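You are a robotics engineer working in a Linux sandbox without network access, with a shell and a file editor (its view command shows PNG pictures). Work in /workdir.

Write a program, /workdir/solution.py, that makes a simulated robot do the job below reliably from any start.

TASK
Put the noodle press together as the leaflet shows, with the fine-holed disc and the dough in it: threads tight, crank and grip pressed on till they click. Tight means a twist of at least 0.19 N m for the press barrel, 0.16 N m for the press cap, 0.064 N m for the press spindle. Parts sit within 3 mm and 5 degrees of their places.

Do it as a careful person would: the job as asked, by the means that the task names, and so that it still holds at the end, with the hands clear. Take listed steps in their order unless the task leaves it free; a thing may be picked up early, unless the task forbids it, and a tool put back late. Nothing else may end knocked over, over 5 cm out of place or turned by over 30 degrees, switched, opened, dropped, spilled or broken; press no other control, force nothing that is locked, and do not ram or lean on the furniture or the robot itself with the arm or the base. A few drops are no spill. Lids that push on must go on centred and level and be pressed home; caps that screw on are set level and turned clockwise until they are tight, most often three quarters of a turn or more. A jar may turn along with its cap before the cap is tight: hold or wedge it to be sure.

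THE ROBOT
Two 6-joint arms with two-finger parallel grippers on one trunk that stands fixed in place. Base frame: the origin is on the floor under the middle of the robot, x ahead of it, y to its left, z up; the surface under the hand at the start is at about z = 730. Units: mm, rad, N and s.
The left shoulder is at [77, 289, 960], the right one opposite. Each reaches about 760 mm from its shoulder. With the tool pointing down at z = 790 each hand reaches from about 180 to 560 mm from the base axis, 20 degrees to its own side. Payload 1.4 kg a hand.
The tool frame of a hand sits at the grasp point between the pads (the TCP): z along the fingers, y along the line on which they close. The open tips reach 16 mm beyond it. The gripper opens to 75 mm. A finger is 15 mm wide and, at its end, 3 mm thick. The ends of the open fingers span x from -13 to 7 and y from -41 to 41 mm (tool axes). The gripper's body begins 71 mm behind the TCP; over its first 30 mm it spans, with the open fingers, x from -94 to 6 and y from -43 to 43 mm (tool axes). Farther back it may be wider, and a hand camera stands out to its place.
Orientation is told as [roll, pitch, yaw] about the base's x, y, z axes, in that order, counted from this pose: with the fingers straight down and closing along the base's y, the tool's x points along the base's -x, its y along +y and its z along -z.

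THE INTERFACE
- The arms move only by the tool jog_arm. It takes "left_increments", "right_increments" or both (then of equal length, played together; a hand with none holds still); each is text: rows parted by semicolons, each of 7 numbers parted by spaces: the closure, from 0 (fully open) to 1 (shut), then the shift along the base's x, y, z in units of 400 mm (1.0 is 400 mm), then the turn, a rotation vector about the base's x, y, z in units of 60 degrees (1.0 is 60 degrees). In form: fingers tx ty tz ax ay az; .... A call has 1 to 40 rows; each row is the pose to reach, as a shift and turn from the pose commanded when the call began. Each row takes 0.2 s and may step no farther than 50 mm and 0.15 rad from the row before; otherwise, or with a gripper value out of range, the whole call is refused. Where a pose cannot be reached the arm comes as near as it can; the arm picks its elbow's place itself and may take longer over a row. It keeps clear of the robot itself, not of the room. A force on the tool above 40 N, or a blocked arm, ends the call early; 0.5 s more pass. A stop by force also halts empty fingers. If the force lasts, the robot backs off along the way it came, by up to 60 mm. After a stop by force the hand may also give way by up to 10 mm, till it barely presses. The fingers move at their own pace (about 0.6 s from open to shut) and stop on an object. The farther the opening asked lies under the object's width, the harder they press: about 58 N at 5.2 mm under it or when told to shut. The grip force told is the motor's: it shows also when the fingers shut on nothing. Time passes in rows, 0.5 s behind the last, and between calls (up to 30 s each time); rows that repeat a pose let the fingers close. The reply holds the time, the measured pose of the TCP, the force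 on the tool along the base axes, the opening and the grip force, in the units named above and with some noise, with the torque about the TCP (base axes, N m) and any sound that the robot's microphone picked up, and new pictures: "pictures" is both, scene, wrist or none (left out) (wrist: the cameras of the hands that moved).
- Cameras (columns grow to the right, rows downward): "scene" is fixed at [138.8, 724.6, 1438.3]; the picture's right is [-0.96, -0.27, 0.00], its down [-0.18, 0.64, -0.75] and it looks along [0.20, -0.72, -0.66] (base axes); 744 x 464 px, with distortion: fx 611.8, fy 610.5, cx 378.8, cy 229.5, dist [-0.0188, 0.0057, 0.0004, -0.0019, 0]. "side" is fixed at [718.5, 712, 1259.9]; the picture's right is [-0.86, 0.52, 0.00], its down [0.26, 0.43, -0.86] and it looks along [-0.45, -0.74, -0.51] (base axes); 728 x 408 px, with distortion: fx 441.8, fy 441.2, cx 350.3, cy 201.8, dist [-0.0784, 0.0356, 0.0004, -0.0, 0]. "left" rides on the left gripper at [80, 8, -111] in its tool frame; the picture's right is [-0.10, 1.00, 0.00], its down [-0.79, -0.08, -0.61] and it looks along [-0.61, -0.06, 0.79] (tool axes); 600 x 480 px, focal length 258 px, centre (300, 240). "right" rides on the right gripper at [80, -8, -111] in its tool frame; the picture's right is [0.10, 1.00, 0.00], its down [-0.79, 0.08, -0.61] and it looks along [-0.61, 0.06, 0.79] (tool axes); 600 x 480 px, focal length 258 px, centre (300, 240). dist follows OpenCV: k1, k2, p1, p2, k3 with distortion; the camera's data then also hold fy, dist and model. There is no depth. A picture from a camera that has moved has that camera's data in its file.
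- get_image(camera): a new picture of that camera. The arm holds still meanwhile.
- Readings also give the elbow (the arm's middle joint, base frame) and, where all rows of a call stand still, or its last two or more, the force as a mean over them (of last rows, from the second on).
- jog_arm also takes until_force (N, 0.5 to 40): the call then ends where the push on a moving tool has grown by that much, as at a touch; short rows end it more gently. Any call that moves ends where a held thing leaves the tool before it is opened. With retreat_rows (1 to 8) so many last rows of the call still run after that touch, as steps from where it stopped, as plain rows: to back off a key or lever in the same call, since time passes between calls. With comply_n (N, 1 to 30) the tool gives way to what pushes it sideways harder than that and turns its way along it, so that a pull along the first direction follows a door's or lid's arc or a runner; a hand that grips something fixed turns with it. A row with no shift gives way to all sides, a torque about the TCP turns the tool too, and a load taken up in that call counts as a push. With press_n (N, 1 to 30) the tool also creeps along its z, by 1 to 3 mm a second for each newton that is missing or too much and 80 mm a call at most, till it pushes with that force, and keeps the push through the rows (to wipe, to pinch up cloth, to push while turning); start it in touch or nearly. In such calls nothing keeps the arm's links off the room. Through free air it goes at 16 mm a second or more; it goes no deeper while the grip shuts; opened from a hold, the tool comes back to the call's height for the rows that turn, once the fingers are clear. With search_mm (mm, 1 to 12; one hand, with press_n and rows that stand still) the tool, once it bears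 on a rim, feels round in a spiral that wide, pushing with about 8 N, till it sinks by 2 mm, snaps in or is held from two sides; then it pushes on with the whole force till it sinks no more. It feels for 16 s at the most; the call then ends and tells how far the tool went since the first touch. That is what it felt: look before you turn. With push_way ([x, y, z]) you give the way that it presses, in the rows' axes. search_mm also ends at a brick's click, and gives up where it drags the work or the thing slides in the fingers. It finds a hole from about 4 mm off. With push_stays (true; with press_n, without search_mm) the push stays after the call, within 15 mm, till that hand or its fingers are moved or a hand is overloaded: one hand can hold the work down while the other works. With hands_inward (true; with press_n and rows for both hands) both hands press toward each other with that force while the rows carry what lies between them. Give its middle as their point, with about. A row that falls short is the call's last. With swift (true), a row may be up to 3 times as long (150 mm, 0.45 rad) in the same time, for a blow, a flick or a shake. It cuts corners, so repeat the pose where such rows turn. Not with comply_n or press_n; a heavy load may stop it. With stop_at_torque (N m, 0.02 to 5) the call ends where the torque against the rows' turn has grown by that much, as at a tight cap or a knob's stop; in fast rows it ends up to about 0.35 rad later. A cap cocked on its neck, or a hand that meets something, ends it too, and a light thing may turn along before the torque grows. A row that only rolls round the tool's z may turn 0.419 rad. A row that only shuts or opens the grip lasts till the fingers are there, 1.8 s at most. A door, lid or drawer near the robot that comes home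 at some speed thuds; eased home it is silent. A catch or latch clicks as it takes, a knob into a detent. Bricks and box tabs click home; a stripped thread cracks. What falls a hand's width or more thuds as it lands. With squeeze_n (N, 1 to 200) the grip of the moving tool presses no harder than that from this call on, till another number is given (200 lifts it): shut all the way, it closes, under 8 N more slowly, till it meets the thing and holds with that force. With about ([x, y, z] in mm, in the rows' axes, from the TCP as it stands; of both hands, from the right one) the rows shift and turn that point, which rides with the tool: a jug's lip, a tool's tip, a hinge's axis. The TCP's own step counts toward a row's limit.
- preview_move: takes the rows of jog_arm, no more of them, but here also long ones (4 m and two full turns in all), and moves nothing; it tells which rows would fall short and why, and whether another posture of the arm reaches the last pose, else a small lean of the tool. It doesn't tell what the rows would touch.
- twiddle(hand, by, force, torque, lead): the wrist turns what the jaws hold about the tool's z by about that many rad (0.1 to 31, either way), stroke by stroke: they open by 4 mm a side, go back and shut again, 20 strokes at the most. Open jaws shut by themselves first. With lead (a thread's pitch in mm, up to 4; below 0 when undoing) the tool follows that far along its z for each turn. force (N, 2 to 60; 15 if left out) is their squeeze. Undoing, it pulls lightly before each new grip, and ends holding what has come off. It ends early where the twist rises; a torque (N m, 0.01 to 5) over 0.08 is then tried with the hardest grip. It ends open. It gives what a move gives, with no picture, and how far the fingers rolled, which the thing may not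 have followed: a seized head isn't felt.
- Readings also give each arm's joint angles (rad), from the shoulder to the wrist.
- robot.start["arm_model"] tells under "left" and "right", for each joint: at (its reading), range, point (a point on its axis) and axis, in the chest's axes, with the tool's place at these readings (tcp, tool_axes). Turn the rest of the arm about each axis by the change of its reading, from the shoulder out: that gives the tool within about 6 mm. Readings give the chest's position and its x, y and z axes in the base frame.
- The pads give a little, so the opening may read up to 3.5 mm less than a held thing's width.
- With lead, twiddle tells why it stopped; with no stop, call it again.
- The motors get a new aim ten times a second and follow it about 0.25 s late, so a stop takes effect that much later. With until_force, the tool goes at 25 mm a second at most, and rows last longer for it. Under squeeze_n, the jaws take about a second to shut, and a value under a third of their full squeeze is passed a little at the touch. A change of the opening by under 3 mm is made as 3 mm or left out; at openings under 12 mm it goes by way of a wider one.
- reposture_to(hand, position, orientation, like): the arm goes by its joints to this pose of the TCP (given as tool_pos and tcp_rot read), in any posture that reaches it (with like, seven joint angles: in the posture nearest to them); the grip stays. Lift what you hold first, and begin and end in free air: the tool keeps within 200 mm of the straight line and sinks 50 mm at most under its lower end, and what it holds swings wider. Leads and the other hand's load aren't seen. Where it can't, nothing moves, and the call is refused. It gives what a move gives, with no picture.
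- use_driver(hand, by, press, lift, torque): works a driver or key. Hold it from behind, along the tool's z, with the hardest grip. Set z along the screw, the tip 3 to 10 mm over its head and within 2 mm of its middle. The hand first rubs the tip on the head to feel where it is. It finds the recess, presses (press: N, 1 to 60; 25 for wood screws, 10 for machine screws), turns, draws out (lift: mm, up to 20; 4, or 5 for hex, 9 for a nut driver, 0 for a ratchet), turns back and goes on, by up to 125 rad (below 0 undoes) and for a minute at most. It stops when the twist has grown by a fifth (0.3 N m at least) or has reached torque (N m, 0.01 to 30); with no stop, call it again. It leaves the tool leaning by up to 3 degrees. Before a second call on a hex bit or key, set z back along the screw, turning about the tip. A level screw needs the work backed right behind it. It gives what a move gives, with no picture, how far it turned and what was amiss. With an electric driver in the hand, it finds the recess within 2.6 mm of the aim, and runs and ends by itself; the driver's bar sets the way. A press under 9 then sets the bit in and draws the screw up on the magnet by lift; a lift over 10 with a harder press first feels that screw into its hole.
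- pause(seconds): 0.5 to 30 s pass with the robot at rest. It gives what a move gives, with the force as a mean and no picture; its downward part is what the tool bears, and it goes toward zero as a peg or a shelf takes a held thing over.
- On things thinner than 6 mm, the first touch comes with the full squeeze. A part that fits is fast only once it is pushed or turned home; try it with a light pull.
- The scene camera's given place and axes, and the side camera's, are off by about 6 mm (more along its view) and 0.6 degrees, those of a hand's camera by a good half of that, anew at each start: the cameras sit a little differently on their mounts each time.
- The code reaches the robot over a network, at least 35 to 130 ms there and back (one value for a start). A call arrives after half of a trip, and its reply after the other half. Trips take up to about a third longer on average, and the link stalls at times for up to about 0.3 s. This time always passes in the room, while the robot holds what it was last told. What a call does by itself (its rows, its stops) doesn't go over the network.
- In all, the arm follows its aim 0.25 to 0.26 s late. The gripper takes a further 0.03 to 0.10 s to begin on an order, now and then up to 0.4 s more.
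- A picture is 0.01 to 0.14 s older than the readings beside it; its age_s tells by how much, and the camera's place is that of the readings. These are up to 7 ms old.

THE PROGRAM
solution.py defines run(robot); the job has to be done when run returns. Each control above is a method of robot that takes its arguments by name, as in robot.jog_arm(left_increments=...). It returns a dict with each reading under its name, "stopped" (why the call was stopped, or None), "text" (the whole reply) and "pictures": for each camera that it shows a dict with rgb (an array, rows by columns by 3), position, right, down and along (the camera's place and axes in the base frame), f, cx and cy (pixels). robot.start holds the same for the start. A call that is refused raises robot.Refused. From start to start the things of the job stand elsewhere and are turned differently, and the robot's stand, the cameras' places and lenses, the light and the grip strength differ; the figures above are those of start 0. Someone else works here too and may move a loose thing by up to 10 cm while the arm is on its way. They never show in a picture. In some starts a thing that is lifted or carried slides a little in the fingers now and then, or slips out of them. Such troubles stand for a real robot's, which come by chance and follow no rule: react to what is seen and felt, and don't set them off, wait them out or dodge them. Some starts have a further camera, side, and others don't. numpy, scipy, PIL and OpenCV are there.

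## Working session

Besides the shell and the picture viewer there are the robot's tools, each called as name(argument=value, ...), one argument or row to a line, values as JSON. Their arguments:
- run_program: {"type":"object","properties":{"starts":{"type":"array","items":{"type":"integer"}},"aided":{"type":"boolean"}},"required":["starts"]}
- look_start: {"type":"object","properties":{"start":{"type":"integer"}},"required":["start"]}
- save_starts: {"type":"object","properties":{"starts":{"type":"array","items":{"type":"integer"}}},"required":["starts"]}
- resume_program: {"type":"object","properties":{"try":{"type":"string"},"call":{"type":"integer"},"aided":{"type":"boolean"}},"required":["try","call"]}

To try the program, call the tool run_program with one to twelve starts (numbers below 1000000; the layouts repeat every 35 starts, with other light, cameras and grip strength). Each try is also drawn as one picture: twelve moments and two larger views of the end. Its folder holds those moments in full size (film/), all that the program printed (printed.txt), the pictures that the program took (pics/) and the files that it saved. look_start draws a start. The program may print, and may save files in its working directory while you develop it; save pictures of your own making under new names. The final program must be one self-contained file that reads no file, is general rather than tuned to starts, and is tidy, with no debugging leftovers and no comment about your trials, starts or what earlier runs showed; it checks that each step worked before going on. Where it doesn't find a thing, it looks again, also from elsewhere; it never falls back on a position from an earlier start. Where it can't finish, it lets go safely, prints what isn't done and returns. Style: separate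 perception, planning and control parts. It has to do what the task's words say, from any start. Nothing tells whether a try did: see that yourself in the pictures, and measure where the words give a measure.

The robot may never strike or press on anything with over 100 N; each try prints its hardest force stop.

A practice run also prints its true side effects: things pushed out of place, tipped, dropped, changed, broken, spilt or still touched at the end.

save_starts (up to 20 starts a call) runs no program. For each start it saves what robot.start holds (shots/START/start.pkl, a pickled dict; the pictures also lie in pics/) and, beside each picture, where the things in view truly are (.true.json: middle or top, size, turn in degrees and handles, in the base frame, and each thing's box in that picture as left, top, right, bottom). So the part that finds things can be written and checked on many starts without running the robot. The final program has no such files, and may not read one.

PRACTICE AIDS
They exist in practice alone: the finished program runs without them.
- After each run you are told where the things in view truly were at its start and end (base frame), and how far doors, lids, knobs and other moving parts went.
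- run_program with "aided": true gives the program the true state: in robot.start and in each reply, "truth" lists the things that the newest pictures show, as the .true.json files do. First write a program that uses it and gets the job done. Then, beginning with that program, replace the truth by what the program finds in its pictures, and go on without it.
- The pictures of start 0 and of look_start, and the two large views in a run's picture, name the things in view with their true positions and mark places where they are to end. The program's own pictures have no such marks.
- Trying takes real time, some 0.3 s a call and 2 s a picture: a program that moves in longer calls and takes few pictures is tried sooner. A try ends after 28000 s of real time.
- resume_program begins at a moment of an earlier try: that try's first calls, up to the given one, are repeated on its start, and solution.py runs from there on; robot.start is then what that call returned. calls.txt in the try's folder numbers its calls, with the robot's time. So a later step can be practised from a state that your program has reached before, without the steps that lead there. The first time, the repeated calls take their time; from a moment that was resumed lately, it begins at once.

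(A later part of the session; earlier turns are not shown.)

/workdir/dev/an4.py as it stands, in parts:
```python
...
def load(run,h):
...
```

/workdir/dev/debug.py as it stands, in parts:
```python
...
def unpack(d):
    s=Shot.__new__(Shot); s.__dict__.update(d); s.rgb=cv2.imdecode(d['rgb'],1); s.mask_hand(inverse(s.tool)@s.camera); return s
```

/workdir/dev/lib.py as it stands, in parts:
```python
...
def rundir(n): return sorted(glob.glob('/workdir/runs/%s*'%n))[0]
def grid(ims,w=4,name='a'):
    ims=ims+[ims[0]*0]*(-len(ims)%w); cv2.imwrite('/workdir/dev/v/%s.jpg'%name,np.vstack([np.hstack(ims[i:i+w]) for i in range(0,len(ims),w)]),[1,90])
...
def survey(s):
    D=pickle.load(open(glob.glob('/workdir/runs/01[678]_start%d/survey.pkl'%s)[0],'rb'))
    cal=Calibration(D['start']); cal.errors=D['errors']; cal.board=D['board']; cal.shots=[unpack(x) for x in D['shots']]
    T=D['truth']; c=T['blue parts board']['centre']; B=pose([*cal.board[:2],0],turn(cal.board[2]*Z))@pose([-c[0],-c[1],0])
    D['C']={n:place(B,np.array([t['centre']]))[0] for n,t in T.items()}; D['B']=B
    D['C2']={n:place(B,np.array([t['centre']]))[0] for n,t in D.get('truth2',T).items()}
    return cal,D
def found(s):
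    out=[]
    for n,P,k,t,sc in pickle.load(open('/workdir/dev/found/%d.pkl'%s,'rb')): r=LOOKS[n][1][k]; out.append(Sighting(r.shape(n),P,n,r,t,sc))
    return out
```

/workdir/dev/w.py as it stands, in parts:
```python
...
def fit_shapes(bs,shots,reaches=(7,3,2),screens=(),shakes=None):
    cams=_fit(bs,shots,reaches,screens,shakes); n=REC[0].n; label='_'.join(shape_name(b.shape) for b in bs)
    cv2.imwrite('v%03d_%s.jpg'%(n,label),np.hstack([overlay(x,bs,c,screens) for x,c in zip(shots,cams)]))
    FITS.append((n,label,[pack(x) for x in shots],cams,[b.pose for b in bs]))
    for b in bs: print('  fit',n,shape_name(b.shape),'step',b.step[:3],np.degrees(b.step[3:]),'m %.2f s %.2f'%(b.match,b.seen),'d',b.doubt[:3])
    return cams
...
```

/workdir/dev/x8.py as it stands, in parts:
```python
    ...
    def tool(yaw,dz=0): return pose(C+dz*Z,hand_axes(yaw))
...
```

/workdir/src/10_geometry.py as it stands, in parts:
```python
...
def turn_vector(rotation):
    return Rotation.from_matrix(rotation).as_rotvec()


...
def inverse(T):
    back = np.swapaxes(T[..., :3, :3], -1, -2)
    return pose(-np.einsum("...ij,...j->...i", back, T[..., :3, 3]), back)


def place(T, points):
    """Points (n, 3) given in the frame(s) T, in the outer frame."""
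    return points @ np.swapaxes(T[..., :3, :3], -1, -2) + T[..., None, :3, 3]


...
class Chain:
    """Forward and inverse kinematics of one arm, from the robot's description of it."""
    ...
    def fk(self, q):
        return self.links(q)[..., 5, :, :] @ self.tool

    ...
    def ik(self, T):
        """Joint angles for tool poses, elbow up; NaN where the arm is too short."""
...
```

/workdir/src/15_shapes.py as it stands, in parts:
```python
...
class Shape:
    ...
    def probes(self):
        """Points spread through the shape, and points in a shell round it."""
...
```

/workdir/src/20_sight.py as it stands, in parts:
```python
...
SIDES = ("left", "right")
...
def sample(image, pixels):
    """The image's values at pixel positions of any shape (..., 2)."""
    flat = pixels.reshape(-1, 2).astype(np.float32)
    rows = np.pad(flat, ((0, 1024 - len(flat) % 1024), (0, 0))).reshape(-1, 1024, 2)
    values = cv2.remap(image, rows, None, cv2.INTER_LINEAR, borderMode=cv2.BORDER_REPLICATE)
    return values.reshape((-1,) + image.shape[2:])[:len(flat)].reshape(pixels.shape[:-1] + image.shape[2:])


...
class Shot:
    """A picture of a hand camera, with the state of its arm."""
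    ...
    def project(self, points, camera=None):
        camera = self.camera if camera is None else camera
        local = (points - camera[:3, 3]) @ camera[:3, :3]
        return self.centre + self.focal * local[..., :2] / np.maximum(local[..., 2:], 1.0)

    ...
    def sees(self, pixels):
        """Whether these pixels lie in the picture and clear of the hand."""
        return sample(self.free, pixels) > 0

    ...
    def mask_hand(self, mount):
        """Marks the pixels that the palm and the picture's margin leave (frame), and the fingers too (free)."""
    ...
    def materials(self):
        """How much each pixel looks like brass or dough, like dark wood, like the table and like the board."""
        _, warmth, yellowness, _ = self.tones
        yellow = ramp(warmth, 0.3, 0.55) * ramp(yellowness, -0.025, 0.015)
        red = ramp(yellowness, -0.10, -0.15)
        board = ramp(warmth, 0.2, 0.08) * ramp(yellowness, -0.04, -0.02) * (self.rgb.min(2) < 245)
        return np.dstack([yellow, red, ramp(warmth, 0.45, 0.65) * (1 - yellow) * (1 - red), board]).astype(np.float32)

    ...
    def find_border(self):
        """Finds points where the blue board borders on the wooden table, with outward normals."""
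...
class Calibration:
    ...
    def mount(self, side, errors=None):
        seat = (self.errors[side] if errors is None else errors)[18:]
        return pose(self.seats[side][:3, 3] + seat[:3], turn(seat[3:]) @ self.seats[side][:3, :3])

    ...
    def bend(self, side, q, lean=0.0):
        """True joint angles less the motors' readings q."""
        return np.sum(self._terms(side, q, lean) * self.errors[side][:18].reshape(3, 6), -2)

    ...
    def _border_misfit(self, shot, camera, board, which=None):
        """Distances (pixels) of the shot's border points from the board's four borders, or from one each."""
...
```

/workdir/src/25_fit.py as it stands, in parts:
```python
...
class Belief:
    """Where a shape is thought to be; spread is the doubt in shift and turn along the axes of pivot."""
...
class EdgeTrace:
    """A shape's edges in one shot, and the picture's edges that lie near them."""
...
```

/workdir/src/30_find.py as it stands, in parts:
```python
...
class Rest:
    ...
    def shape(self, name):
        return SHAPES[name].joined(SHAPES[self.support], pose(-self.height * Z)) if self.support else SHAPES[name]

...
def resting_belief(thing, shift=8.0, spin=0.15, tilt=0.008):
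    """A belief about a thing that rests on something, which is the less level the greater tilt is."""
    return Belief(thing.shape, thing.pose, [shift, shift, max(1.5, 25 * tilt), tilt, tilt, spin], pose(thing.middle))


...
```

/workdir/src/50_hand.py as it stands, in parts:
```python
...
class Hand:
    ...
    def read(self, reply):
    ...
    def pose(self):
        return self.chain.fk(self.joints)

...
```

View /workdir/dev/v/a.jpg

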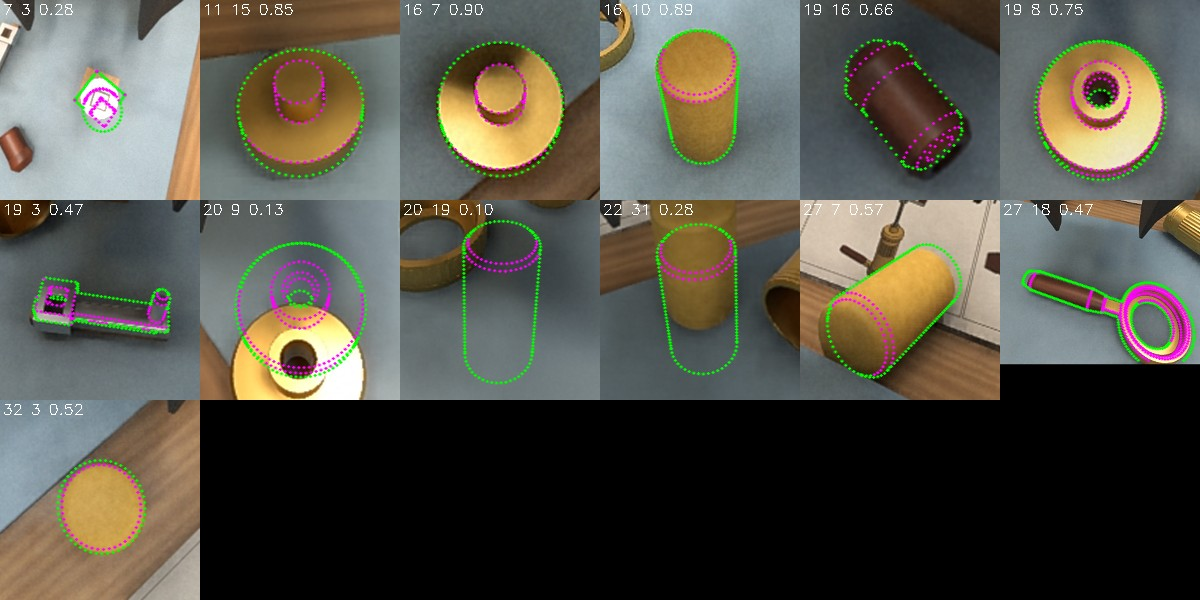

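```bash
cd /workdir/dev && cat > d8.py <<'E'
from lib import *
for s,tn in((20,'press cap'),(20,'dough roll'),(22,'dough roll'),(27,'press ring'),(11,'press piston'),(19,'wooden crank grip'),(20,'press barrel')):
    cal,D=survey(s); sh=unpack(D['close'][tn]); print(s,tn,sh.side,sh.q,cal.bend(sh.side,sh.q,sh.lean)*1e3,sh.tool[:3,3])
    txt=open(glob.glob('/workdir/runs/01[678]_start%d/texts.txt'%s)[0]).read().split('--- ')
    for i,t in enumerate(txt):
        if 'get_image' in t[:20] and ('%.3f'%sh.q[0])[:-1] in t and i>45:
            for u in txt[i-1:i+1]: print('    ',u.split('\n')[0][:150],[l for l in u.split('\n') if l.startswith(('t:',sh.side+'_joint',sh.side+'_tool_pos',sh.side+' joint')) or 'age' in l or 'short' in l])
E
python3 d8.py; ls ../runs/017_start20/pics | tail -8; cat ../runs/017_start20/pics/$(ls ../runs/017_start20/pics | grep json | tail -1) | cut -c1-600
```

```text
20 press cap right [ 0.78  0.9   1.23  1.03  1.56 -0.05] [-25.8   14.98  -9.91  78.26   7.68  38.22] [350.39 -26.57 806.35]
20 dough roll right [ 0.47  1.19  0.4   0.9   1.52 -0.11] [-25.8    8.83  -4.98  92.87  12.23  40.6 ] [601.38 -34.83 885.36]
22 dough roll left [ 0.25  1.11  0.48  1.12  1.57 -0.02] [-20.52   2.13  21.64  44.96  -4.69 -16.62] [594.8  176.51 888.42]
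27 press ring right [0.33 1.2  0.59 1.24 1.6  0.16] [ 45.34  -0.64   2.82 -67.45   7.06 -33.94] [ 541.28 -110.84  815.4 ]
11 press piston left [ 0.05  1.1   0.74  1.04  1.58 -0.03] [-71.02  20.28   1.73  87.37 -18.47   8.08] [564.95 308.59 820.99]
19 wooden crank grip right [-0.1   1.14  0.68  1.12  1.47 -0.74] [-38.62  21.15  -9.02  66.33  -7.46  70.27] [ 564.8  -381.46  817.3 ]
20 press barrel left [ 0.47  0.83  1.21  0.88  1.57 -0.07] [  5.69   7.35  -6.39  44.24 -15.86  21.01] [469.26  90.54 836.05]
073_right.json
073_right.png
076_right.json
076_right.png
079_right.json
079_right.png
082_right.json
082_right.png
{"position": [583.4, -341.0, 936.3], "right": [0.9284, -0.3561, 0.1058], "down": [-0.3642, -0.8159, 0.4491], "along": [-0.0736, -0.4555, -0.8872], "f": 257.9, "cx": 300.0, "cy": 240.0, "age_s": 0.046}
```

```bash
cd /workdir/dev && grep -n -A14 "^--- 5[0-9]" ../runs/017_start20/texts.txt | cut -c1-200 | grep -E "^[0-9]+:---|right_tool_pos|right joints|right_joint|t: " | head -50; python3 - <<'E'
from lib import *
cal,D=survey(20)
print({n:(D['C'][n].round(),D['truth'][n]['centre']) for n in('press cap','dough roll')})
for f in found(20): print(f.name,f.middle)
ims=[unpack(D['close'][n]).rgb[:,:,::-1] for n in('press cap','dough roll')]; grid(ims,2)
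E
```

```text
663:--- 50 jog_arm {'left_increments': '15 rows, last 0.000000 0.059059 -0.334034 0.055800 0.124044 -0.362041 -1.255664', 'pictures': 'none'}
664-t: 71.9
666-left_tcp_rot: [0.019, -0.218, -0.541]
673-right_tool_pos: [241.3, -401.1, 988.9]
674-right_tcp_rot: [0.005, -0.117, -0.508]
685:--- 51 get_image {'camera': 'left'}
688:--- 52 jog_arm {'left_increments': '10 rows, last 0.000000 -0.317249 -0.101077 -0.076935 0.307887 0.222817 -0.736009', 'pictures': 'none'}
689-t: 74.8
691-left_tcp_rot: [0.025, 0.147, -1.318]
698-right_tool_pos: [241.4, -401.1, 989.0]
699-right_tcp_rot: [0.005, -0.117, -0.508]
710:--- 53 get_image {'camera': 'left'}
713:--- 54 jog_arm {'left_increments': '13 rows, last 0.000000 0.524964 -0.010617 0.042994 -0.449558 -0.321744 0.752995', 'pictures': 'none'}
714-t: 78.3
716-left_tcp_rot: [0.026, -0.412, -0.532]
723-right_tool_pos: [241.5, -401.1, 989.0]
724-right_tcp_rot: [0.005, -0.117, -0.508]
735:--- 55 get_image {'camera': 'left'}
738:--- 56 jog_arm {'left_increments': '21 rows, last 0.000000 -0.833437 0.903964 0.417370 0.010189 0.275345 0.971315', 'pictures': 'none'}
739-t: 83.3
741-left_tcp_rot: [0.023, -0.133, 0.489]
748-right_tool_pos: [241.5, -401.1, 989.2]
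749-right_tcp_rot: [0.005, -0.119, -0.508]
760:--- 57 jog_arm {'right_increments': '22 rows, last 0.000000 0.916232 0.970719 -0.266214 -0.009665 -0.507934 1.048872', 'pictures': 'none'}
761-t: 88.6
763-left_tcp_rot: [0.023, -0.133, 0.489]
770-right_tool_pos: [612.8, -11.6, 898.4]
771-right_tcp_rot: [-0.035, -0.662, 0.616]
782:--- 58 get_image {'camera': 'right'}
785:--- 59 jog_arm {'right_increments': '10 rows, last 0.000000 -0.613799 0.027223 -0.177108 -0.359880 0.434571 0.207846', 'pictures': 'none'}
786-t: 91.5
788-left_tcp_rot: [0.023, -0.131, 0.489]
795-right_tool_pos: [356.1, -7.0, 805.5]
796-right_tcp_rot: [0.01, 0.023, 0.836]
{'press cap': (array([347., -40., 757.]), [361.0, -34.0, 757.0]), 'dough roll': (array([625., -28., 783.]), [638.0, -18.0, 783.0])}
disc [420.45 278.8  747.54]
cap [346.03 -38.98 756.68]
disc [418.59 192.64 747.  ]
disc [421.78 364.23 747.63]
grip [ 578.26 -372.78  750.92]
piston [343.53  90.1  754.48]
dough [627.23 -27.61 781.01]
ring [546.86  52.08 751.6 ]
barrel [456.16 105.99 764.45]
spindle [ 594.02 -270.12  798.94]
crank [ 483.32 -271.34  759.47]
```

View /workdir/dev/v/a.jpg

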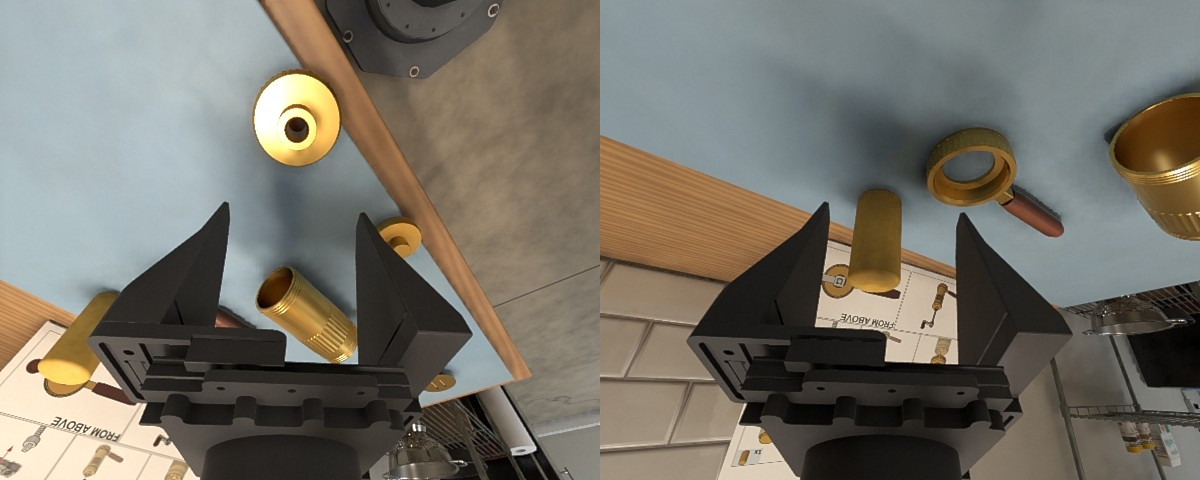

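```bash
cd /workdir/dev && python3 - <<'E'
from lib import *
cal,D=survey(20)
for n in('dough roll','press cap'):
    sh=unpack(D['close'][n]); print(n,sh.camera[:3,3],sh.camera[:3,2])
for f in sorted(glob.glob('../runs/017_start20/pics/*.json'))[-14:]:
    if 'true' in f: continue
    j=json.load(open(f)); print(os.path.basename(f),j['position'],j['along'],j.get('age_s'))
E
sed -n 760,784p ../runs/017_start20/texts.txt | cut -c1-250; tail -14 ../runs/017_start20/calls.txt | cut -c1-120
```

```text
dough roll [ 492.5  -105.25  937.2 ] [ 0.78  0.53 -0.34]
press cap [304.96 -79.27 927.42] [ 0.33  0.41 -0.85]
046_left.json [419.1, 499.4, 1065.2] [0.0765, -0.4651, -0.882] 0.026
048_left.json [344.0, 575.0, 1006.6] [0.3024, -0.8326, -0.4641] 0.046
050_left.json [203.8, 477.1, 1076.0] [0.302, -0.3586, -0.8833] 0.037
054_left.json [407.6, 375.1, 929.2] [0.4646, -0.1704, -0.869] 0.04
057_left.json [406.3, 288.4, 929.9] [0.457, -0.1755, -0.872] 0.052
059_left.json [403.9, 188.0, 926.7] [0.4066, 0.279, -0.87] 0.047
062_left.json [395.7, 149.2, 928.5] [0.6337, -0.4323, -0.6415] 0.031
064_left.json [346.6, 110.2, 931.1] [0.0812, -0.4793, -0.8739] 0.031
067_left.json [469.2, 110.2, 893.8] [0.7348, -0.4768, -0.4826] 0.051
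071_right.json [506.0, -91.4, 934.6] [0.768, 0.5843, -0.2621] 0.027
073_right.json [310.5, -70.4, 913.9] [0.3427, 0.4825, -0.806] 0.03
076_right.json [610.0, -240.7, 987.3] [-0.1728, 0.3036, -0.937] 0.046
079_right.json [440.6, -275.3, 926.0] [0.6695, 0.128, -0.7318] 0.05
082_right.json [583.4, -341.0, 936.3] [-0.0736, -0.4555, -0.8872] 0.046
--- 57 jog_arm {'right_increments': '22 rows, last 0.000000 0.916232 0.970719 -0.266214 -0.009665 -0.507934 1.048872', 'pictures': 'none'}
t: 88.6
left_tool_pos: [239.7, 406.3, 985.7]
left_tcp_rot: [0.023, -0.133, 0.489]
left_ft_force: [1.3, 0.8, 0.4]
left_wrist_torque: [0.0, -0.03, -0.07]
left_grip_width: 75.0
left_gripper_force: 0.1
left_joint angles: [-0.513, -0.197, 0.0, 1.963, 1.241, 1.59, -0.026]
left_elbow: [33.0, 285.1, 1218.8]
right_tool_pos: [612.8, -11.6, 898.4]
right_tcp_rot: [-0.035, -0.662, 0.616]
right_ft_force: [-4.4, -1.2, 0.4]
right_wrist_torque: [0.04, -0.06, -0.05]
right_grip_width: 75.0
right_gripper_force: 0.1
right_joint angles: [0.475, 1.187, 0.0, 0.4, 0.895, 1.518, -0.112]
right_elbow: [294.9, -179.2, 1058.9]
right joints allow a turn about the tool's z of: [2.094, -1.92]
chest position: [-0.1, 0.1, 960.2]
chest axes: [[1.0, 0.0, 0.0], [0.0, 1.0, 0.0], [0.0, 0.0, 1.0]]
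wall 1.9
--- 58 get_image {'camera': 'right'}
taken
wall 2.5
53 74.9 s get_image
54 78.3 s jog_arm
55 78.4 s get_image
56 83.3 s jog_arm
57 88.6 s jog_arm
58 88.7 s get_image
59 91.5 s jog_arm
60 91.6 s get_image
61 96.5 s jog_arm
62 96.6 s get_image
63 102.8 s jog_arm
64 102.9 s get_image
65 108.5 s jog_arm
66 108.6 s get_image
```

```bash
cd /workdir/dev && cat > d9.py <<'E'
from lib import *
def show(cal,F,sh):
    im=sh.rgb[:,:,::-1].copy()
    for f in F:
        for p in EdgeTrace(resting_belief(f),sh,sh.camera,[]).pixels: cv2.circle(im,tuple(np.rint(p).astype(int)),0,(0,255,0),-1)
    t=np.linspace(-1,1,200)
    for P in(np.c_[t*180,t*0+430,t*0],np.c_[t*180,t*0-430,t*0],np.c_[t*0+180,t*430,t*0],np.c_[t*0-180,t*430,t*0]):
        P=place(cal.board_pose,P); P=P[(P-sh.camera[:3,3])@sh.camera[:3,2]>20]
        for p in sh.project(P): cv2.circle(im,tuple(np.rint(p).astype(int)),1,(0,0,255),-1)
    return im[:380]
if __name__=='__main__':
  ims=[]
  for s,n in((20,'dough roll'),(20,'press cap'),(20,'press spindle'),(22,'dough roll')):
    cal,D=survey(s); ims.append(show(cal,found(s),unpack(D['close'][n])))
  grid(ims,2)
E
python3 d9.py
```

```text
(no output)
```

View /workdir/dev/v/a.jpg

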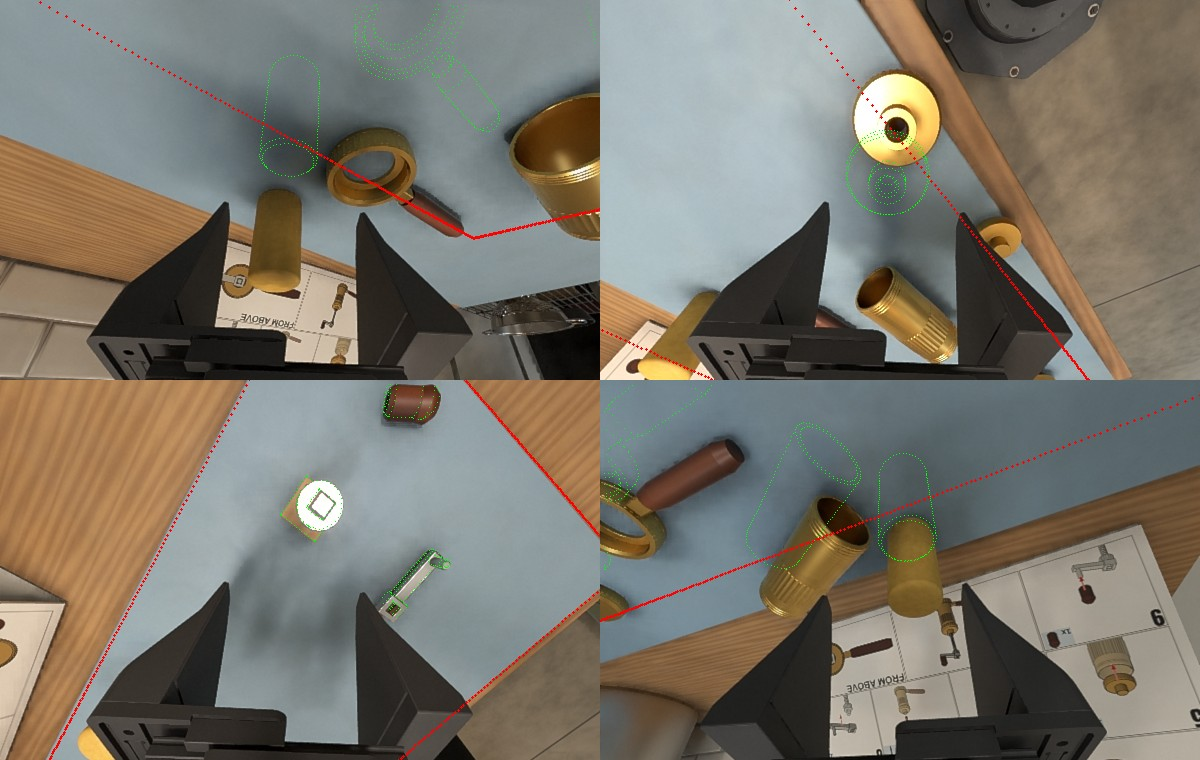

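```bash
cd /workdir/dev && python3 - <<'E'
from lib import *
cal,D=survey(20); F={f.name:f for f in found(20)}
sh=unpack(D['close']['dough roll'])
def at(n,p): return place(F[n].pose,np.array([p],float))[0]
b=[at('barrel',[0,0,0]),at('barrel',[0,0,110])]; b=min(b,key=lambda p:p[1])
P=np.array([at('dough',[0,0,82]),at('dough',[0,0,0]),at('ring',[0,0,19]),at('ring',[131,0,9.5]),b,place(cal.board_pose,np.array([[180,430,0]]))[0]])
px=np.array([[276,280],[279,203],[372,173],[458,230],[568,145],[466,305]],float)
def cam(x): return cal.chains['right'].fk(x)@cal.mount('right')
q0=sh.q+cal.bend('right',sh.q,sh.lean)
r=least_squares(lambda x:(sh.project(P,cam(x))-px).ravel(),q0); print(r.fun.round(),r.x,q0,r.x-q0,cam(r.x)[:3,3],cal.chains['right'].fk(r.x)[:3,3])
print([unpack(D['close'][n]).q for n in D['close']][5:])
im=cv2.imread('../runs/017_start20/pics/071_right.png'); print(np.abs(im[:,:,::-1].astype(int)-sh.rgb).mean())
E
ls ../runs/017_start20/film; cat ../runs/017_start20/pics/071_right.true.json | cut -c1-900
```

```text
[-3.  0.  3. -6.  2. 10.  2.  2. -1. -5. -2. -1.] [ 0.46  1.73 -0.49  1.47  1.56 -0.07] [ 0.45  1.2   0.4   0.99  1.53 -0.07] [ 0.01  0.54 -0.89  0.48  0.03  0.  ] [ 453.29 -120.31  886.37] [556.29 -55.64 817.76]
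[array([ 0.47,  1.14,  0.7 ,  0.89,  1.57, -0.06]), array([ 0.47,  1.19,  0.4 ,  0.9 ,  1.52, -0.11]), array([ 0.78,  0.9 ,  1.23,  1.03,  1.56, -0.05]), array([ 0.34,  0.95,  1.02,  1.01,  1.84, -1.83]), array([0.07, 1.02, 0.93, 1.11, 1.54, 0.02]), array([-0.33,  1.01,  1.05,  0.97,  1.38,  1.7 ])]
0.0
00_0s.png
01_10s.png
02_17s.png
03_31s.png
04_36s.png
05_52s.png
06_59s.png
07_72s.png
08_78s.png
09_96s.png
10_103s.png
11_109s.pngcat: ../runs/017_start20/pics/071_right.true.json: No such file or directory
```

```bash
cd /workdir/dev && cat > d10.py <<'E'
from lib import *
from d9 import show
from scipy.optimize import differential_evolution
ims=[]
for s,n in((20,'dough roll'),(20,'press cap'),(22,'dough roll'),(11,'press piston')):
    cal,D=survey(s); F=found(s); sh=unpack(D['close'][n]); sh.find_border(); q0=sh.q+cal.bend(sh.side,sh.q,sh.lean); ch=cal.chains[sh.side]; M=cal.mount(sh.side)
    pts=np.vstack([place(f.pose,f.shape.probes[0][::5]) for f in F if f.name not in('crank','spindle')]); fg=cv2.GaussianBlur(sh.materials[...,:2].sum(2),(0,0),3)
    def cost(d):
        c=ch.fk(q0+d)@M; px=sh.project(pts,c); ok=sh.sees(px)&((pts-c[:3,3])@c[:3,2]>30)
        return np.minimum(cal._border_misfit(sh,c,cal.board).min(1),12).mean()/12+(1-sample(fg,px)[ok]).sum()/(ok.sum()+1)+(ok.sum()<20)+.1*d@d
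    r=differential_evolution(cost,[(-.1,.1),(-.4,.4),(-.6,.6),(-.5,.5),(-.1,.1),(-.1,.1)],seed=0,popsize=15,maxiter=150,tol=1e-4,polish=False)
    c=ch.fk(q0+r.x)@M; print(s,n,sh.q,'d',r.x*1e3,'%.2f %.2f'%(r.fun,cost(np.zeros(6))),'cam',c[:3,3]-sh.camera[:3,3],turn_vector(sh.camera[:3,:3].T@c[:3,:3]),'bend',cal.bend(sh.side,sh.q,sh.lean)*1e3)
    sh.camera=c; ims.append(show(cal,F,sh))
grid(ims,2)
E
python3 d10.py
```

```text
20 dough roll [ 0.47  1.19  0.4   0.9   1.52 -0.11] d [  1.17  26.39 120.77  85.75   9.04  26.14] 0.53 1.96 cam [-30.11 -10.84 -29.71] [0.23 0.   0.04] bend [-25.8    8.83  -4.98  92.87  12.23  40.6 ]
20 press cap [ 0.78  0.9   1.23  1.03  1.56 -0.05] d [ -2.76  15.83 -94.16  -6.48  14.79  -2.96] 0.38 1.85 cam [14.69 10.94  4.42] [-0.08 -0.02 -0.02] bend [-25.8   14.98  -9.91  78.26   7.68  38.22]
22 dough roll [ 0.25  1.11  0.48  1.12  1.57 -0.02] d [ 14.59  47.58 -18.18 101.04  29.05  24.28] 0.48 1.79 cam [-15.88  -4.03  -8.  ] [ 0.13  0.01 -0.  ] bend [-20.52   2.13  21.64  44.96  -4.69 -16.62]
11 press piston [ 0.05  1.1   0.74  1.04  1.58 -0.03] d [ 1.23 -2.44 40.24 -2.04 -0.89  1.14] 0.06 1.09 cam [-5.98 -0.78 -5.23] [ 0.04 -0.   -0.  ] bend [-71.02  20.28   1.73  87.37 -18.47   8.08]
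```

View /workdir/dev/v/a.jpg

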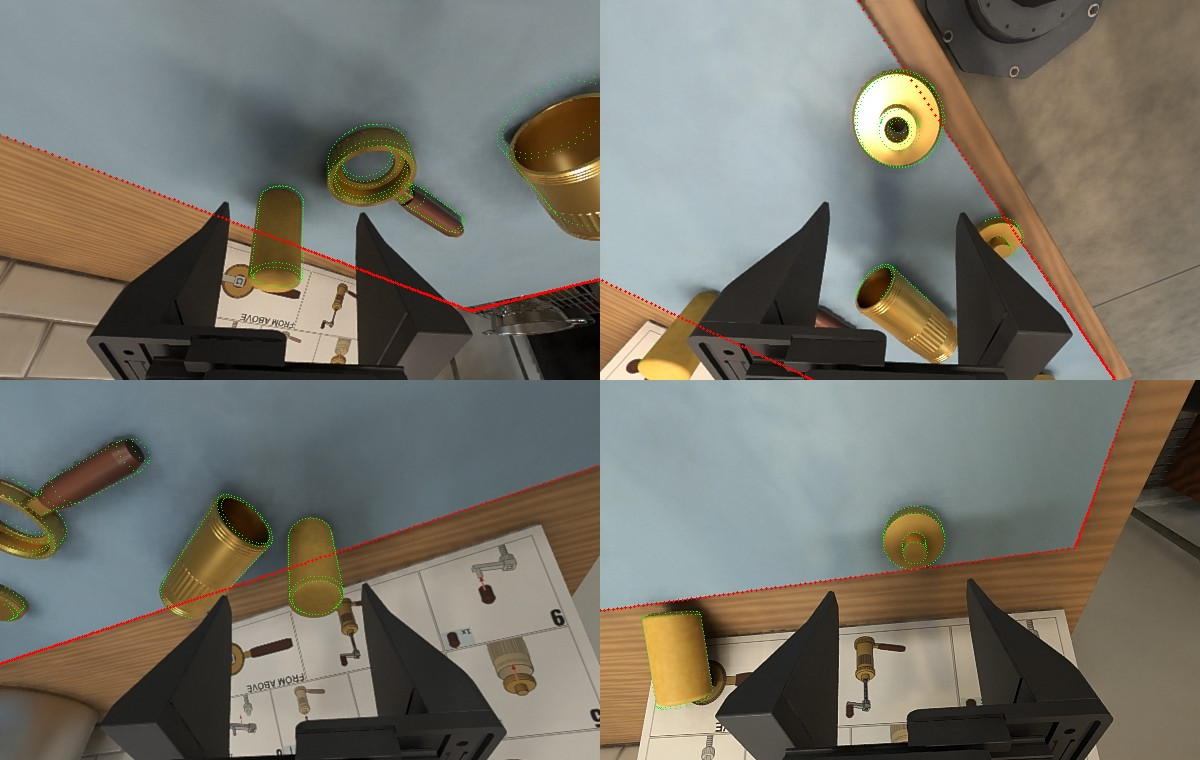

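```bash
cd /workdir/dev && cat > d11.py <<'E'
from lib import *
import re
rows=[]
for s in range(35):
    cal,D=survey(s); txt=open(glob.glob('/workdir/runs/01[678]_start%d/texts.txt'%s)[0]).read().split('--- ')[1:]
    hist={'left':[],'right':[]}
    for t in txt:
        for h in SIDES:
            m=re.search(h+r'_joint angles: (\[.*\])',t); n=re.search(h+r"_increments': '(\d+) rows",t); tt=re.search(r'\nt: ([\d.]+)',t)
            if m and (n or not hist[h]): hist[h].append((np.array(eval(m[1]))[Chain.MOVING],int(n[1]) if n else 0,float(tt[1])))
    for kind,shots in(('s',cal.shots),('c',[unpack(x) for x in D['close'].values()])):
        for sh in shots:
            sh.find_border()
            if len(sh.border)<40: continue
            H=hist[sh.side]; k=int(np.argmin([np.abs(h[0]-sh.q).max() for h in H])); dq=(H[k][0]-H[k-1][0])/H[k][1]
            q0=sh.q+cal.bend(sh.side,sh.q,sh.lean); ds=np.arange(-.15,.25,.002); cams=cal.chains[sh.side].fk(q0+np.outer(ds,np.eye(6)[2]))@cal.mount(sh.side)
            c=[np.minimum(cal._border_misfit(sh,x,cal.board).min(1),10).mean() for x in cams]
            rows.append((s,kind,sh.side[0],ds[np.argmin(c)]*1e3,min(c),sh.q[2],H[k-1][0][2],dq*1e3,H[k][1]))
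pickle.dump(rows,open('/tmp/rows.pkl','wb'))
for r in sorted(rows,key=lambda r:-abs(r[3]))[:22]: print('%2d %s %s d3 %4.0f res %.1f q3 %.2f from %.2f'%r[:7],r[7].round(),r[8])
print('fast ones without lag')
for r in sorted([r for r in rows if abs(r[3])<8],key=lambda r:-abs(r[7][2]))[:8]: print('%2d %s %s d3 %4.0f res %.1f q3 %.2f from %.2f'%r[:7],r[7].round(),r[8])
for r in sorted([r for r in rows if abs(r[3])<8],key=lambda r:r[5])[:8]: print('%2d %s %s d3 %4.0f res %.1f q3 %.2f from %.2f'%r[:7],r[7].round(),r[8])
E
python3 d11.py
```

```text
12 s l d3  248 res 8.4 q3 1.45 from 1.44 [40.  3.  2.  7. 97. -2.] 6
31 s l d3  248 res 9.8 q3 2.03 from 1.57 [ 37. -71.  78. -10.  98. 110.] 6
20 c r d3  208 res 4.6 q3 0.40 from 1.95 [ 45.  62. -70. -17.  -2.  -5.] 22
24 s l d3  204 res 9.3 q3 2.05 from 1.54 [ 38. -74.  85.  -8. 100. 109.] 6
28 s l d3  204 res 9.1 q3 2.05 from 1.56 [ 39. -73.  82.  -9.  96. 110.] 6
25 s l d3  202 res 9.6 q3 2.04 from 1.57 [ 37. -72.  79.  -7.  99. 109.] 6
27 s l d3  188 res 9.5 q3 2.05 from 1.56 [ 37. -73.  80. -10. 100. 112.] 6
 2 s l d3  186 res 9.7 q3 2.05 from 1.56 [ 37. -73.  81.  -8.  97. 109.] 6
29 s l d3  182 res 9.4 q3 2.04 from 1.55 [ 37. -72.  81.  -7.  97. 108.] 6
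 0 s l d3 -150 res 10.0 q3 2.05 from 1.55 [ 38. -75.  83. -10.  99. 110.] 6
 0 c r d3 -150 res 10.0 q3 1.34 from 1.86 [-35.   7. -34. -22. -33. -21.] 15
 1 c r d3 -150 res 10.0 q3 1.46 from 2.35 [-37.  30. -68.  -8. -31. -23.] 13
 4 s l d3 -150 res 10.0 q3 2.03 from 1.57 [ 38. -72.  77.  -7.  98. 110.] 6
 6 c r d3 -150 res 10.0 q3 1.39 from 2.34 [-29.  40. -79.  -1. -24. -17.] 12
 7 s l d3 -150 res 10.0 q3 2.04 from 1.56 [ 37. -72.  80.  -8.  98. 109.] 6
 9 s l d3 -150 res 10.0 q3 2.04 from 1.55 [ 39. -73.  81. -11.  98. 111.] 6
11 c r d3 -150 res 10.0 q3 1.28 from 1.50 [-30.  -3. -15. -39. -22. -22.] 15
13 s l d3 -150 res 10.0 q3 2.05 from 1.56 [ 39. -76.  81.  -9.  98. 112.] 6
14 s l d3 -150 res 10.0 q3 2.04 from 1.55 [ 36. -74.  82.  -9.  96. 107.] 6
14 c r d3 -150 res 10.0 q3 0.60 from 1.48 [-29.  20. -59. -11. -35. -16.] 15
15 s l d3 -150 res 10.0 q3 2.04 from 1.55 [ 38. -74.  83.  -8.  99. 110.] 6
15 c r d3 -150 res 10.0 q3 0.29 from 1.90 [  8.  31. -95.  43.   5.   6.] 17
fast ones without lag
 5 s r d3    4 res 1.9 q3 2.10 from 1.51 [-50. -93. 119. -55.  19. -44.] 5
34 s r d3    2 res 2.0 q3 2.10 from 1.51 [  3. -84. 118. -65.  19.   9.] 5
29 s r d3   -4 res 2.5 q3 1.80 from 1.22 [-56. -72. 116. -73.  48. -51.] 5
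 7 s r d3   -4 res 3.2 q3 1.80 from 1.22 [-58. -72. 115. -74.  47. -52.] 5
 6 s r d3    4 res 1.9 q3 2.09 from 1.52 [ -55. -105.  115.  -44.   19.  -49.] 5
31 s r d3   -2 res 2.9 q3 1.79 from 1.22 [-57. -69. 114. -71.  50. -50.] 5
 3 s l d3    0 res 0.4 q3 1.81 from 1.24 [-58. -71. 114. -76.  47. -53.] 5
 5 s l d3    0 res 0.6 q3 1.81 from 1.24 [-57. -70. 114. -75.  49. -52.] 5
15 c r d3   -8 res 3.4 q3 0.49 from 1.31 [-38.  24. -69.  17.   3.   9.] 12
28 c l d3   -4 res 4.2 q3 0.50 from 0.80 [ 43.  28. -61.  -9.  -4. -13.] 5
 2 c r d3   -8 res 4.3 q3 0.51 from 0.32 [ -3. -25.  47.  82.  10.   4.] 4
10 c r d3    4 res 1.7 q3 0.52 from 1.55 [  7.  22. -47.  15.  16. -78.] 22
19 c r d3    2 res 7.2 q3 0.53 from 1.95 [ 56.  64. -64.  -7.  -1.  -8.] 22
21 c r d3   -8 res 0.8 q3 0.57 from 1.96 [ 42.  64. -63. -20.  -4.  -4.] 22
 3 c l d3   -8 res 3.9 q3 0.60 from 2.13 [-24.  51. -90.  19.  -5. -24.] 17
24 c l d3   -8 res 3.0 q3 0.61 from 0.88 [ -2.   5. -16.   6.  20. -80.] 17
```

```bash
cd /workdir/dev && python3 - <<'E'
from lib import *
rows=pickle.load(open('/tmp/rows.pkl','rb')); print(len(rows))
for r in sorted([r for r in rows if r[4]<6],key=lambda r:-abs(r[3]))[:32]: print('%2d %s %s d3 %4.0f res %.1f q3 %.2f from %.2f'%r[:7],r[7].round(),r[8])
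E
```

```text
1064
20 c r d3  208 res 4.6 q3 0.40 from 1.95 [ 45.  62. -70. -17.  -2.  -5.] 22
22 c l d3  108 res 4.5 q3 0.48 from 1.45 [ -1.  29. -88.   8.  -1.  -2.] 11
20 c r d3 -102 res 2.5 q3 1.23 from 0.40 [ 31. -29.  83.  14.   4.   6.] 10
30 c l d3   64 res 4.1 q3 1.97 from 1.95 [ 49.  86.   2. -33.  -2.  12.] 9
27 c r d3  -58 res 5.2 q3 0.59 from 2.02 [-27.  51. -96.  43.   3.  11.] 15
34 c l d3   54 res 5.1 q3 1.72 from 1.95 [ 45.  91. -24. -19.  -3.   2.] 10
 8 c r d3  -52 res 5.6 q3 0.49 from 1.12 [-18.  35. -57.   7. -23.  79.] 11
19 c r d3  -42 res 5.0 q3 0.85 from 0.53 [ 29. -38.  79.  22.   8.  32.] 4
11 c l d3   36 res 0.6 q3 0.74 from 1.58 [  4.  31. -85.   2.  -3.   4.] 10
18 c l d3   36 res 4.1 q3 1.43 from 1.95 [ 40.  89. -44.  -6.   1.   2.] 12
27 s l d3   32 res 5.9 q3 1.80 from 1.26 [-57. -68. 108. -69.  49. -53.] 5
21 c l d3   30 res 3.8 q3 1.48 from 1.94 [ 43.  87. -39. -12.   4.   4.] 12
 9 s l d3  -28 res 5.9 q3 1.43 from 1.46 [ 40.   6.  -4.  12. 100.  -3.] 6
20 c r d3   26 res 5.1 q3 1.05 from 0.93 [-17.  -0.   5.  -6.  -6.  70.] 24
22 c l d3   26 res 5.1 q3 1.47 from 1.96 [ 46.  86. -44. -23.   1.  -1.] 11
22 c l d3  -26 res 4.3 q3 1.22 from 0.47 [ 27. -19.  74.   0.   2.   2.] 10
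24 c l d3  -24 res 3.4 q3 0.88 from 1.21 [ 30.  21. -41.  21.  -1. -68.] 8
25 c l d3  -24 res 4.5 q3 1.03 from 1.55 [-16.  46. -87.  44.   2.  32.] 6
 2 c r d3  -22 res 0.8 q3 0.32 from 1.95 [ 42.  66. -71. -14.  -1.  -3.] 23
14 c r d3  -22 res 1.5 q3 1.40 from 0.84 [ 37.  -7.  33.  22.  16. -38.] 17
31 c l d3  -20 res 2.3 q3 1.17 from 1.44 [ 39.  18. -33.  12.   9. -57.] 8
20 c r d3   18 res 4.3 q3 0.93 from 1.02 [-10.   3.  -3.   4. -12.  71.] 26
 4 c r d3  -18 res 3.6 q3 1.14 from 1.95 [ 76.  57. -40.  -5.   2.  -3.] 20
 9 c l d3  -18 res 2.9 q3 1.06 from 1.48 [-22.  47. -85.  38.   5. -21.] 5
27 c l d3  -18 res 3.4 q3 0.89 from 1.94 [ 67.  62. -53.  -5.  -1. -23.] 20
15 c r d3  -16 res 5.4 q3 1.31 from 1.96 [ 75.  52. -32. -12.  -2.  -2.] 20
29 s l d3  -16 res 5.3 q3 1.43 from 1.44 [ 40.   3.   0.   8. 101.  -4.] 6
29 c l d3  -16 res 3.1 q3 1.03 from 1.15 [ 18.   7. -30. -27. -17.  86.] 4
 5 c r d3   14 res 4.5 q3 1.32 from 1.09 [ 13.  -5.   9.  -5.  14. -61.] 25
 2 c l d3  -14 res 2.2 q3 1.06 from 1.14 [ 32.  -5. -18. -28. -13.  33.] 4
 3 c r d3  -14 res 4.9 q3 1.31 from 1.95 [ 71.  66. -40.  -9.  -2.   9.] 16
 8 c l d3  -14 res 0.3 q3 0.96 from 1.75 [-21.  40. -71. -17.   1.   3.] 11
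```

```bash
cd /workdir && cat > solution.py <<'E'
import pickle
def run(robot):
    out=[]
    def pic(tag,r=None):
        p=robot.get_image(camera='right'); v=p['pictures']['right']; out.append((tag,v)); print(tag,v['position'],v.get('age_s'),r and (r['t'],r['right_joint angles'],r['right_ft_force']))
    pic('0',robot.start); pic('1')
    pic('p.5',robot.pause(seconds=.5)); pic('p2',robot.pause(seconds=2))
    pic('still',robot.jog_arm(right_increments='0 0 0 0 0 0 0',pictures='none'))
    pic('up',robot.jog_arm(right_increments='0 0 0 .02 0 0 0',pictures='none'))
    pic('down',robot.jog_arm(right_increments='0 0 0 -.02 0 0 0',pictures='none'))
    pickle.dump(out,open('pics.pkl','wb'))
E
```

```text
(no output)
```

resume_program(
  try="017_start20",
  call=57,
  aided=true,
)

```text
start 20: the program ran to its end; ended at 96 s after 12 calls; force stops 0; side effects: none; picture: runs/019_start20/film.png
truly, at the start (base frame, mm): fine-holed disc middle [429.0, 285.0, 753.0], turned -90.0 degrees; dough roll middle [638.0, -18.0, 783.0], turned 142.0 degrees; press piston middle [356.0, 96.0, 754.0], turned 178.0 degrees; press barrel middle [467.0, 114.0, 767.0], turned 87.0 degrees; press cap middle [361.0, -34.0, 757.0], turned -130.0 degrees; press spindle middle [609.0, -260.0, 801.0], turned -90.0 degrees; press crank middle [499.0, -265.0, 764.0], turned -90.0 degrees; wooden crank grip middle [593.0, -360.0, 753.0], turned 34.0 degrees; star disc middle [429.0, 200.0, 753.0], turned -90.0 degrees; blue parts board middle [519.0, 30.0, 753.0], turned -90.0 degrees; press ring middle [559.0, 60.0, 751.0], turned -90.0 degrees; ribbon disc middle [429.0, 370.0, 753.0], turned -90.0 degrees; dish brush middle [-50.0, -648.0, 930.0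], turned 180.0 degrees
truly, at the end (base frame, mm): fine-holed disc middle [429.0, 285.0, 753.0], turned -90.0 degrees; dough roll middle [638.0, -18.0, 783.0], turned 142.0 degrees; press piston middle [356.0, 96.0, 754.0], turned 178.0 degrees; press barrel middle [467.0, 114.0, 767.0], turned 87.0 degrees; press cap middle [361.0, -34.0, 757.0], turned -130.0 degrees; press spindle middle [609.0, -260.0, 801.0], turned -90.0 degrees; press crank middle [499.0, -265.0, 764.0], turned -90.0 degrees; wooden crank grip middle [593.0, -360.0, 753.0], turned 34.0 degrees; blue parts board middle [519.0, 30.0, 753.0], turned -90.0 degrees; press ring middle [559.0, 60.0, 751.0], turned -90.0 degrees; star disc middle [429.0, 200.0, 753.0], turned -90.0 degrees; ribbon disc middle [429.0, 370.0, 753.0], turned -90.0 degrees; noodle press leaflet middle [839.0, 161.0, 863.0], turned -88.0 degrees
0 [506.2 -91.4 934.6] 0.031 (88.6, [0.475, 1.187, 0.0, 0.4, 0.895, 1.518, -0.112], [-4.4, -2.0, 0.7])
1 [506.  -91.2 937.9] 0.047 None
p.5 [ 489.2 -100.1  906.6] 0.051 (90.0, [0.475, 1.185, 0.0, 0.525, 0.901, 1.52, -0.112], [-28.8, -15.2, -7.0])
p2 [ 483.6 -103.   889.6] 0.048 (93.3, [0.475, 1.227, 0.0, 0.539, 0.923, 1.518, -0.11], [7.4, 3.7, -0.5])
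still [ 483.6 -103.   889.7] 0.044 (94.3, [0.475, 1.227, 0.0, 0.539, 0.923, 1.518, -0.11], [8.1, 4.1, -0.9])
up [ 486.4 -101.8  905.3] 0.042 (95.3, [0.475, 1.194, 0.0, 0.524, 0.922, 1.518, -0.11], [-5.0, -2.0, -1.0])
down [ 485.8 -101.8  895.7] 0.037 (96.3, [0.475, 1.213, 0.0, 0.529, 0.918, 1.518, -0.11], [8.3, 3.8, -1.1])
```

```bash
cd /workdir/dev && python3 - <<'E'
from lib import *
P=pickle.load(open(rundir('019')+'/pics.pkl','rb'))
cal,D=survey(20)
grid([cv2.resize(x[:360,:,::-1],None,fx=.5,fy=.5,interpolation=cv2.INTER_AREA) for x in [unpack(D['close']['dough roll']).rgb]+[v['rgb'] for t,v in P]],4)
E
```

```text
(no output)
```

View /workdir/dev/v/a.jpg

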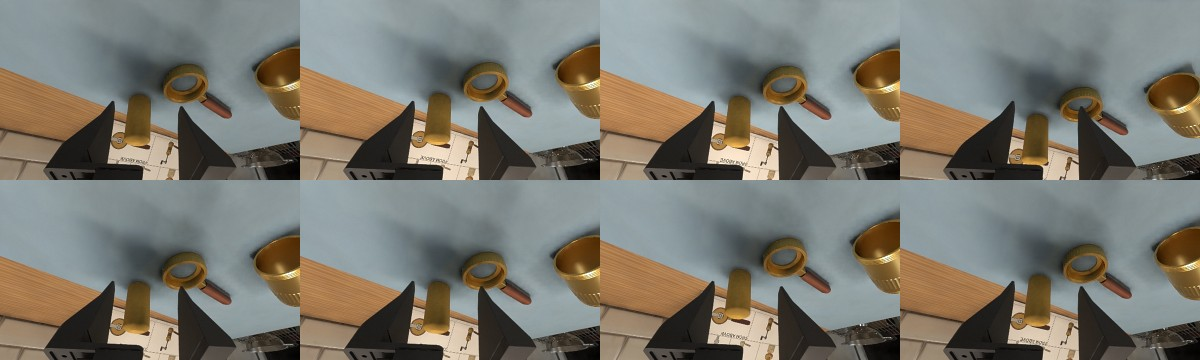

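```bash
cd /workdir/dev && cat > d12.py <<'E'
from lib import *
P=pickle.load(open(rundir('019')+'/pics.pkl','rb'))
cal,D=survey(20); F=[f for f in found(20) if f.name in('dough','ring','barrel')]; s0=unpack(D['close']['dough roll']); ch=cal.chains['right']; M=cal.mount('right')
d=np.array([1,26,120,86,9,26])*1e-3; q=s0.q+cal.bend('right',s0.q,s0.lean)+d
from scipy.optimize import minimize
for tag,v in P:
    sh=Shot('right',v,s0.q,s0.lean,75); sh.mask_hand(M); sh.find_border()
    qr=ch.ik(pose(v['position'],np.array([v['right'],v['down'],v['along']]).T)@inverse(cal.seats['right']))
    best=None
    for dd in(-.06,-.03,0,.03,.06,.1):
        qq=q+dd*np.eye(6)[2]; sh.tool=ch.fk(qq); sh.camera=sh.tool@M
        bs=[Belief(f.shape,f.pose,[.3,.3,.3,.002,.002,.002]) for f in F]; cam=fit_shapes(bs,[sh],(14,8,4,2),shakes=20)[0]; m=np.mean([b.match for b in bs])
        if best is None or m>best[0]: best=(m,cam)
    qt=least_squares(lambda x:np.r_[(ch.fk(x)@M)[:3,3]-best[1][:3,3],200*turn_vector((ch.fk(x)@M)[:3,:3]@best[1][:3,:3].T)],q).x
    print(tag,'m %.2f'%best[0],'cam',best[1][:3,3],best[1][:3,2],'read',qr,'true-bend',qt-cal.bend('right',qt,0))
E
python3 d12.py; cat ../runs/019_start20/calls.txt | tail -14
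```

```text
0 m 0.68 cam [ 462.83 -118.31  896.69] [ 0.7   0.49 -0.51] read [ 0.47  1.2   0.39  0.91  1.52 -0.11] true-bend [ 0.47  1.14  0.7   0.85  1.52 -0.11]
1 m 0.67 cam [ 461.31 -119.41  895.89] [ 0.7   0.49 -0.52] read [ 0.48  1.19  0.4   0.9   1.52 -0.11] true-bend [ 0.47  1.14  0.7   0.86  1.52 -0.11]
p.5 m 0.71 cam [ 452.27 -123.56  883.87] [ 0.66  0.48 -0.58] read [ 0.47  1.19  0.53  0.9   1.52 -0.11] true-bend [ 0.47  1.16  0.73  0.88  1.52 -0.11]
p2 m 0.67 cam [ 461.6  -119.18  889.67] [ 0.68  0.49 -0.54] read [ 0.47  1.23  0.53  0.93  1.52 -0.11] true-bend [ 0.47  1.18  0.65  0.89  1.52 -0.11]
still m 0.67 cam [ 461.71 -119.25  889.45] [ 0.68  0.49 -0.54] read [ 0.47  1.23  0.53  0.93  1.52 -0.11] true-bend [ 0.47  1.18  0.66  0.88  1.52 -0.11]
up m 0.67 cam [ 462.85 -118.12  905.68] [ 0.7   0.49 -0.51] read [ 0.47  1.2   0.52  0.93  1.52 -0.11] true-bend [ 0.47  1.13  0.67  0.87  1.52 -0.11]
down m 0.67 cam [ 463.09 -118.08  897.26] [ 0.7   0.49 -0.53] read [ 0.47  1.22  0.53  0.92  1.52 -0.11] true-bend [ 0.47  1.16  0.65  0.88  1.52 -0.11]
56 83.3 s jog_arm
57 88.6 s jog_arm
58 88.7 s get_image
59 88.8 s get_image
60 90.0 s pause
61 90.2 s get_image
62 93.3 s pause
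63 93.4 s get_image
64 94.3 s jog_arm
65 94.4 s get_image
66 95.3 s jog_arm
67 95.4 s get_image
68 96.3 s jog_arm
69 96.4 s get_image
```

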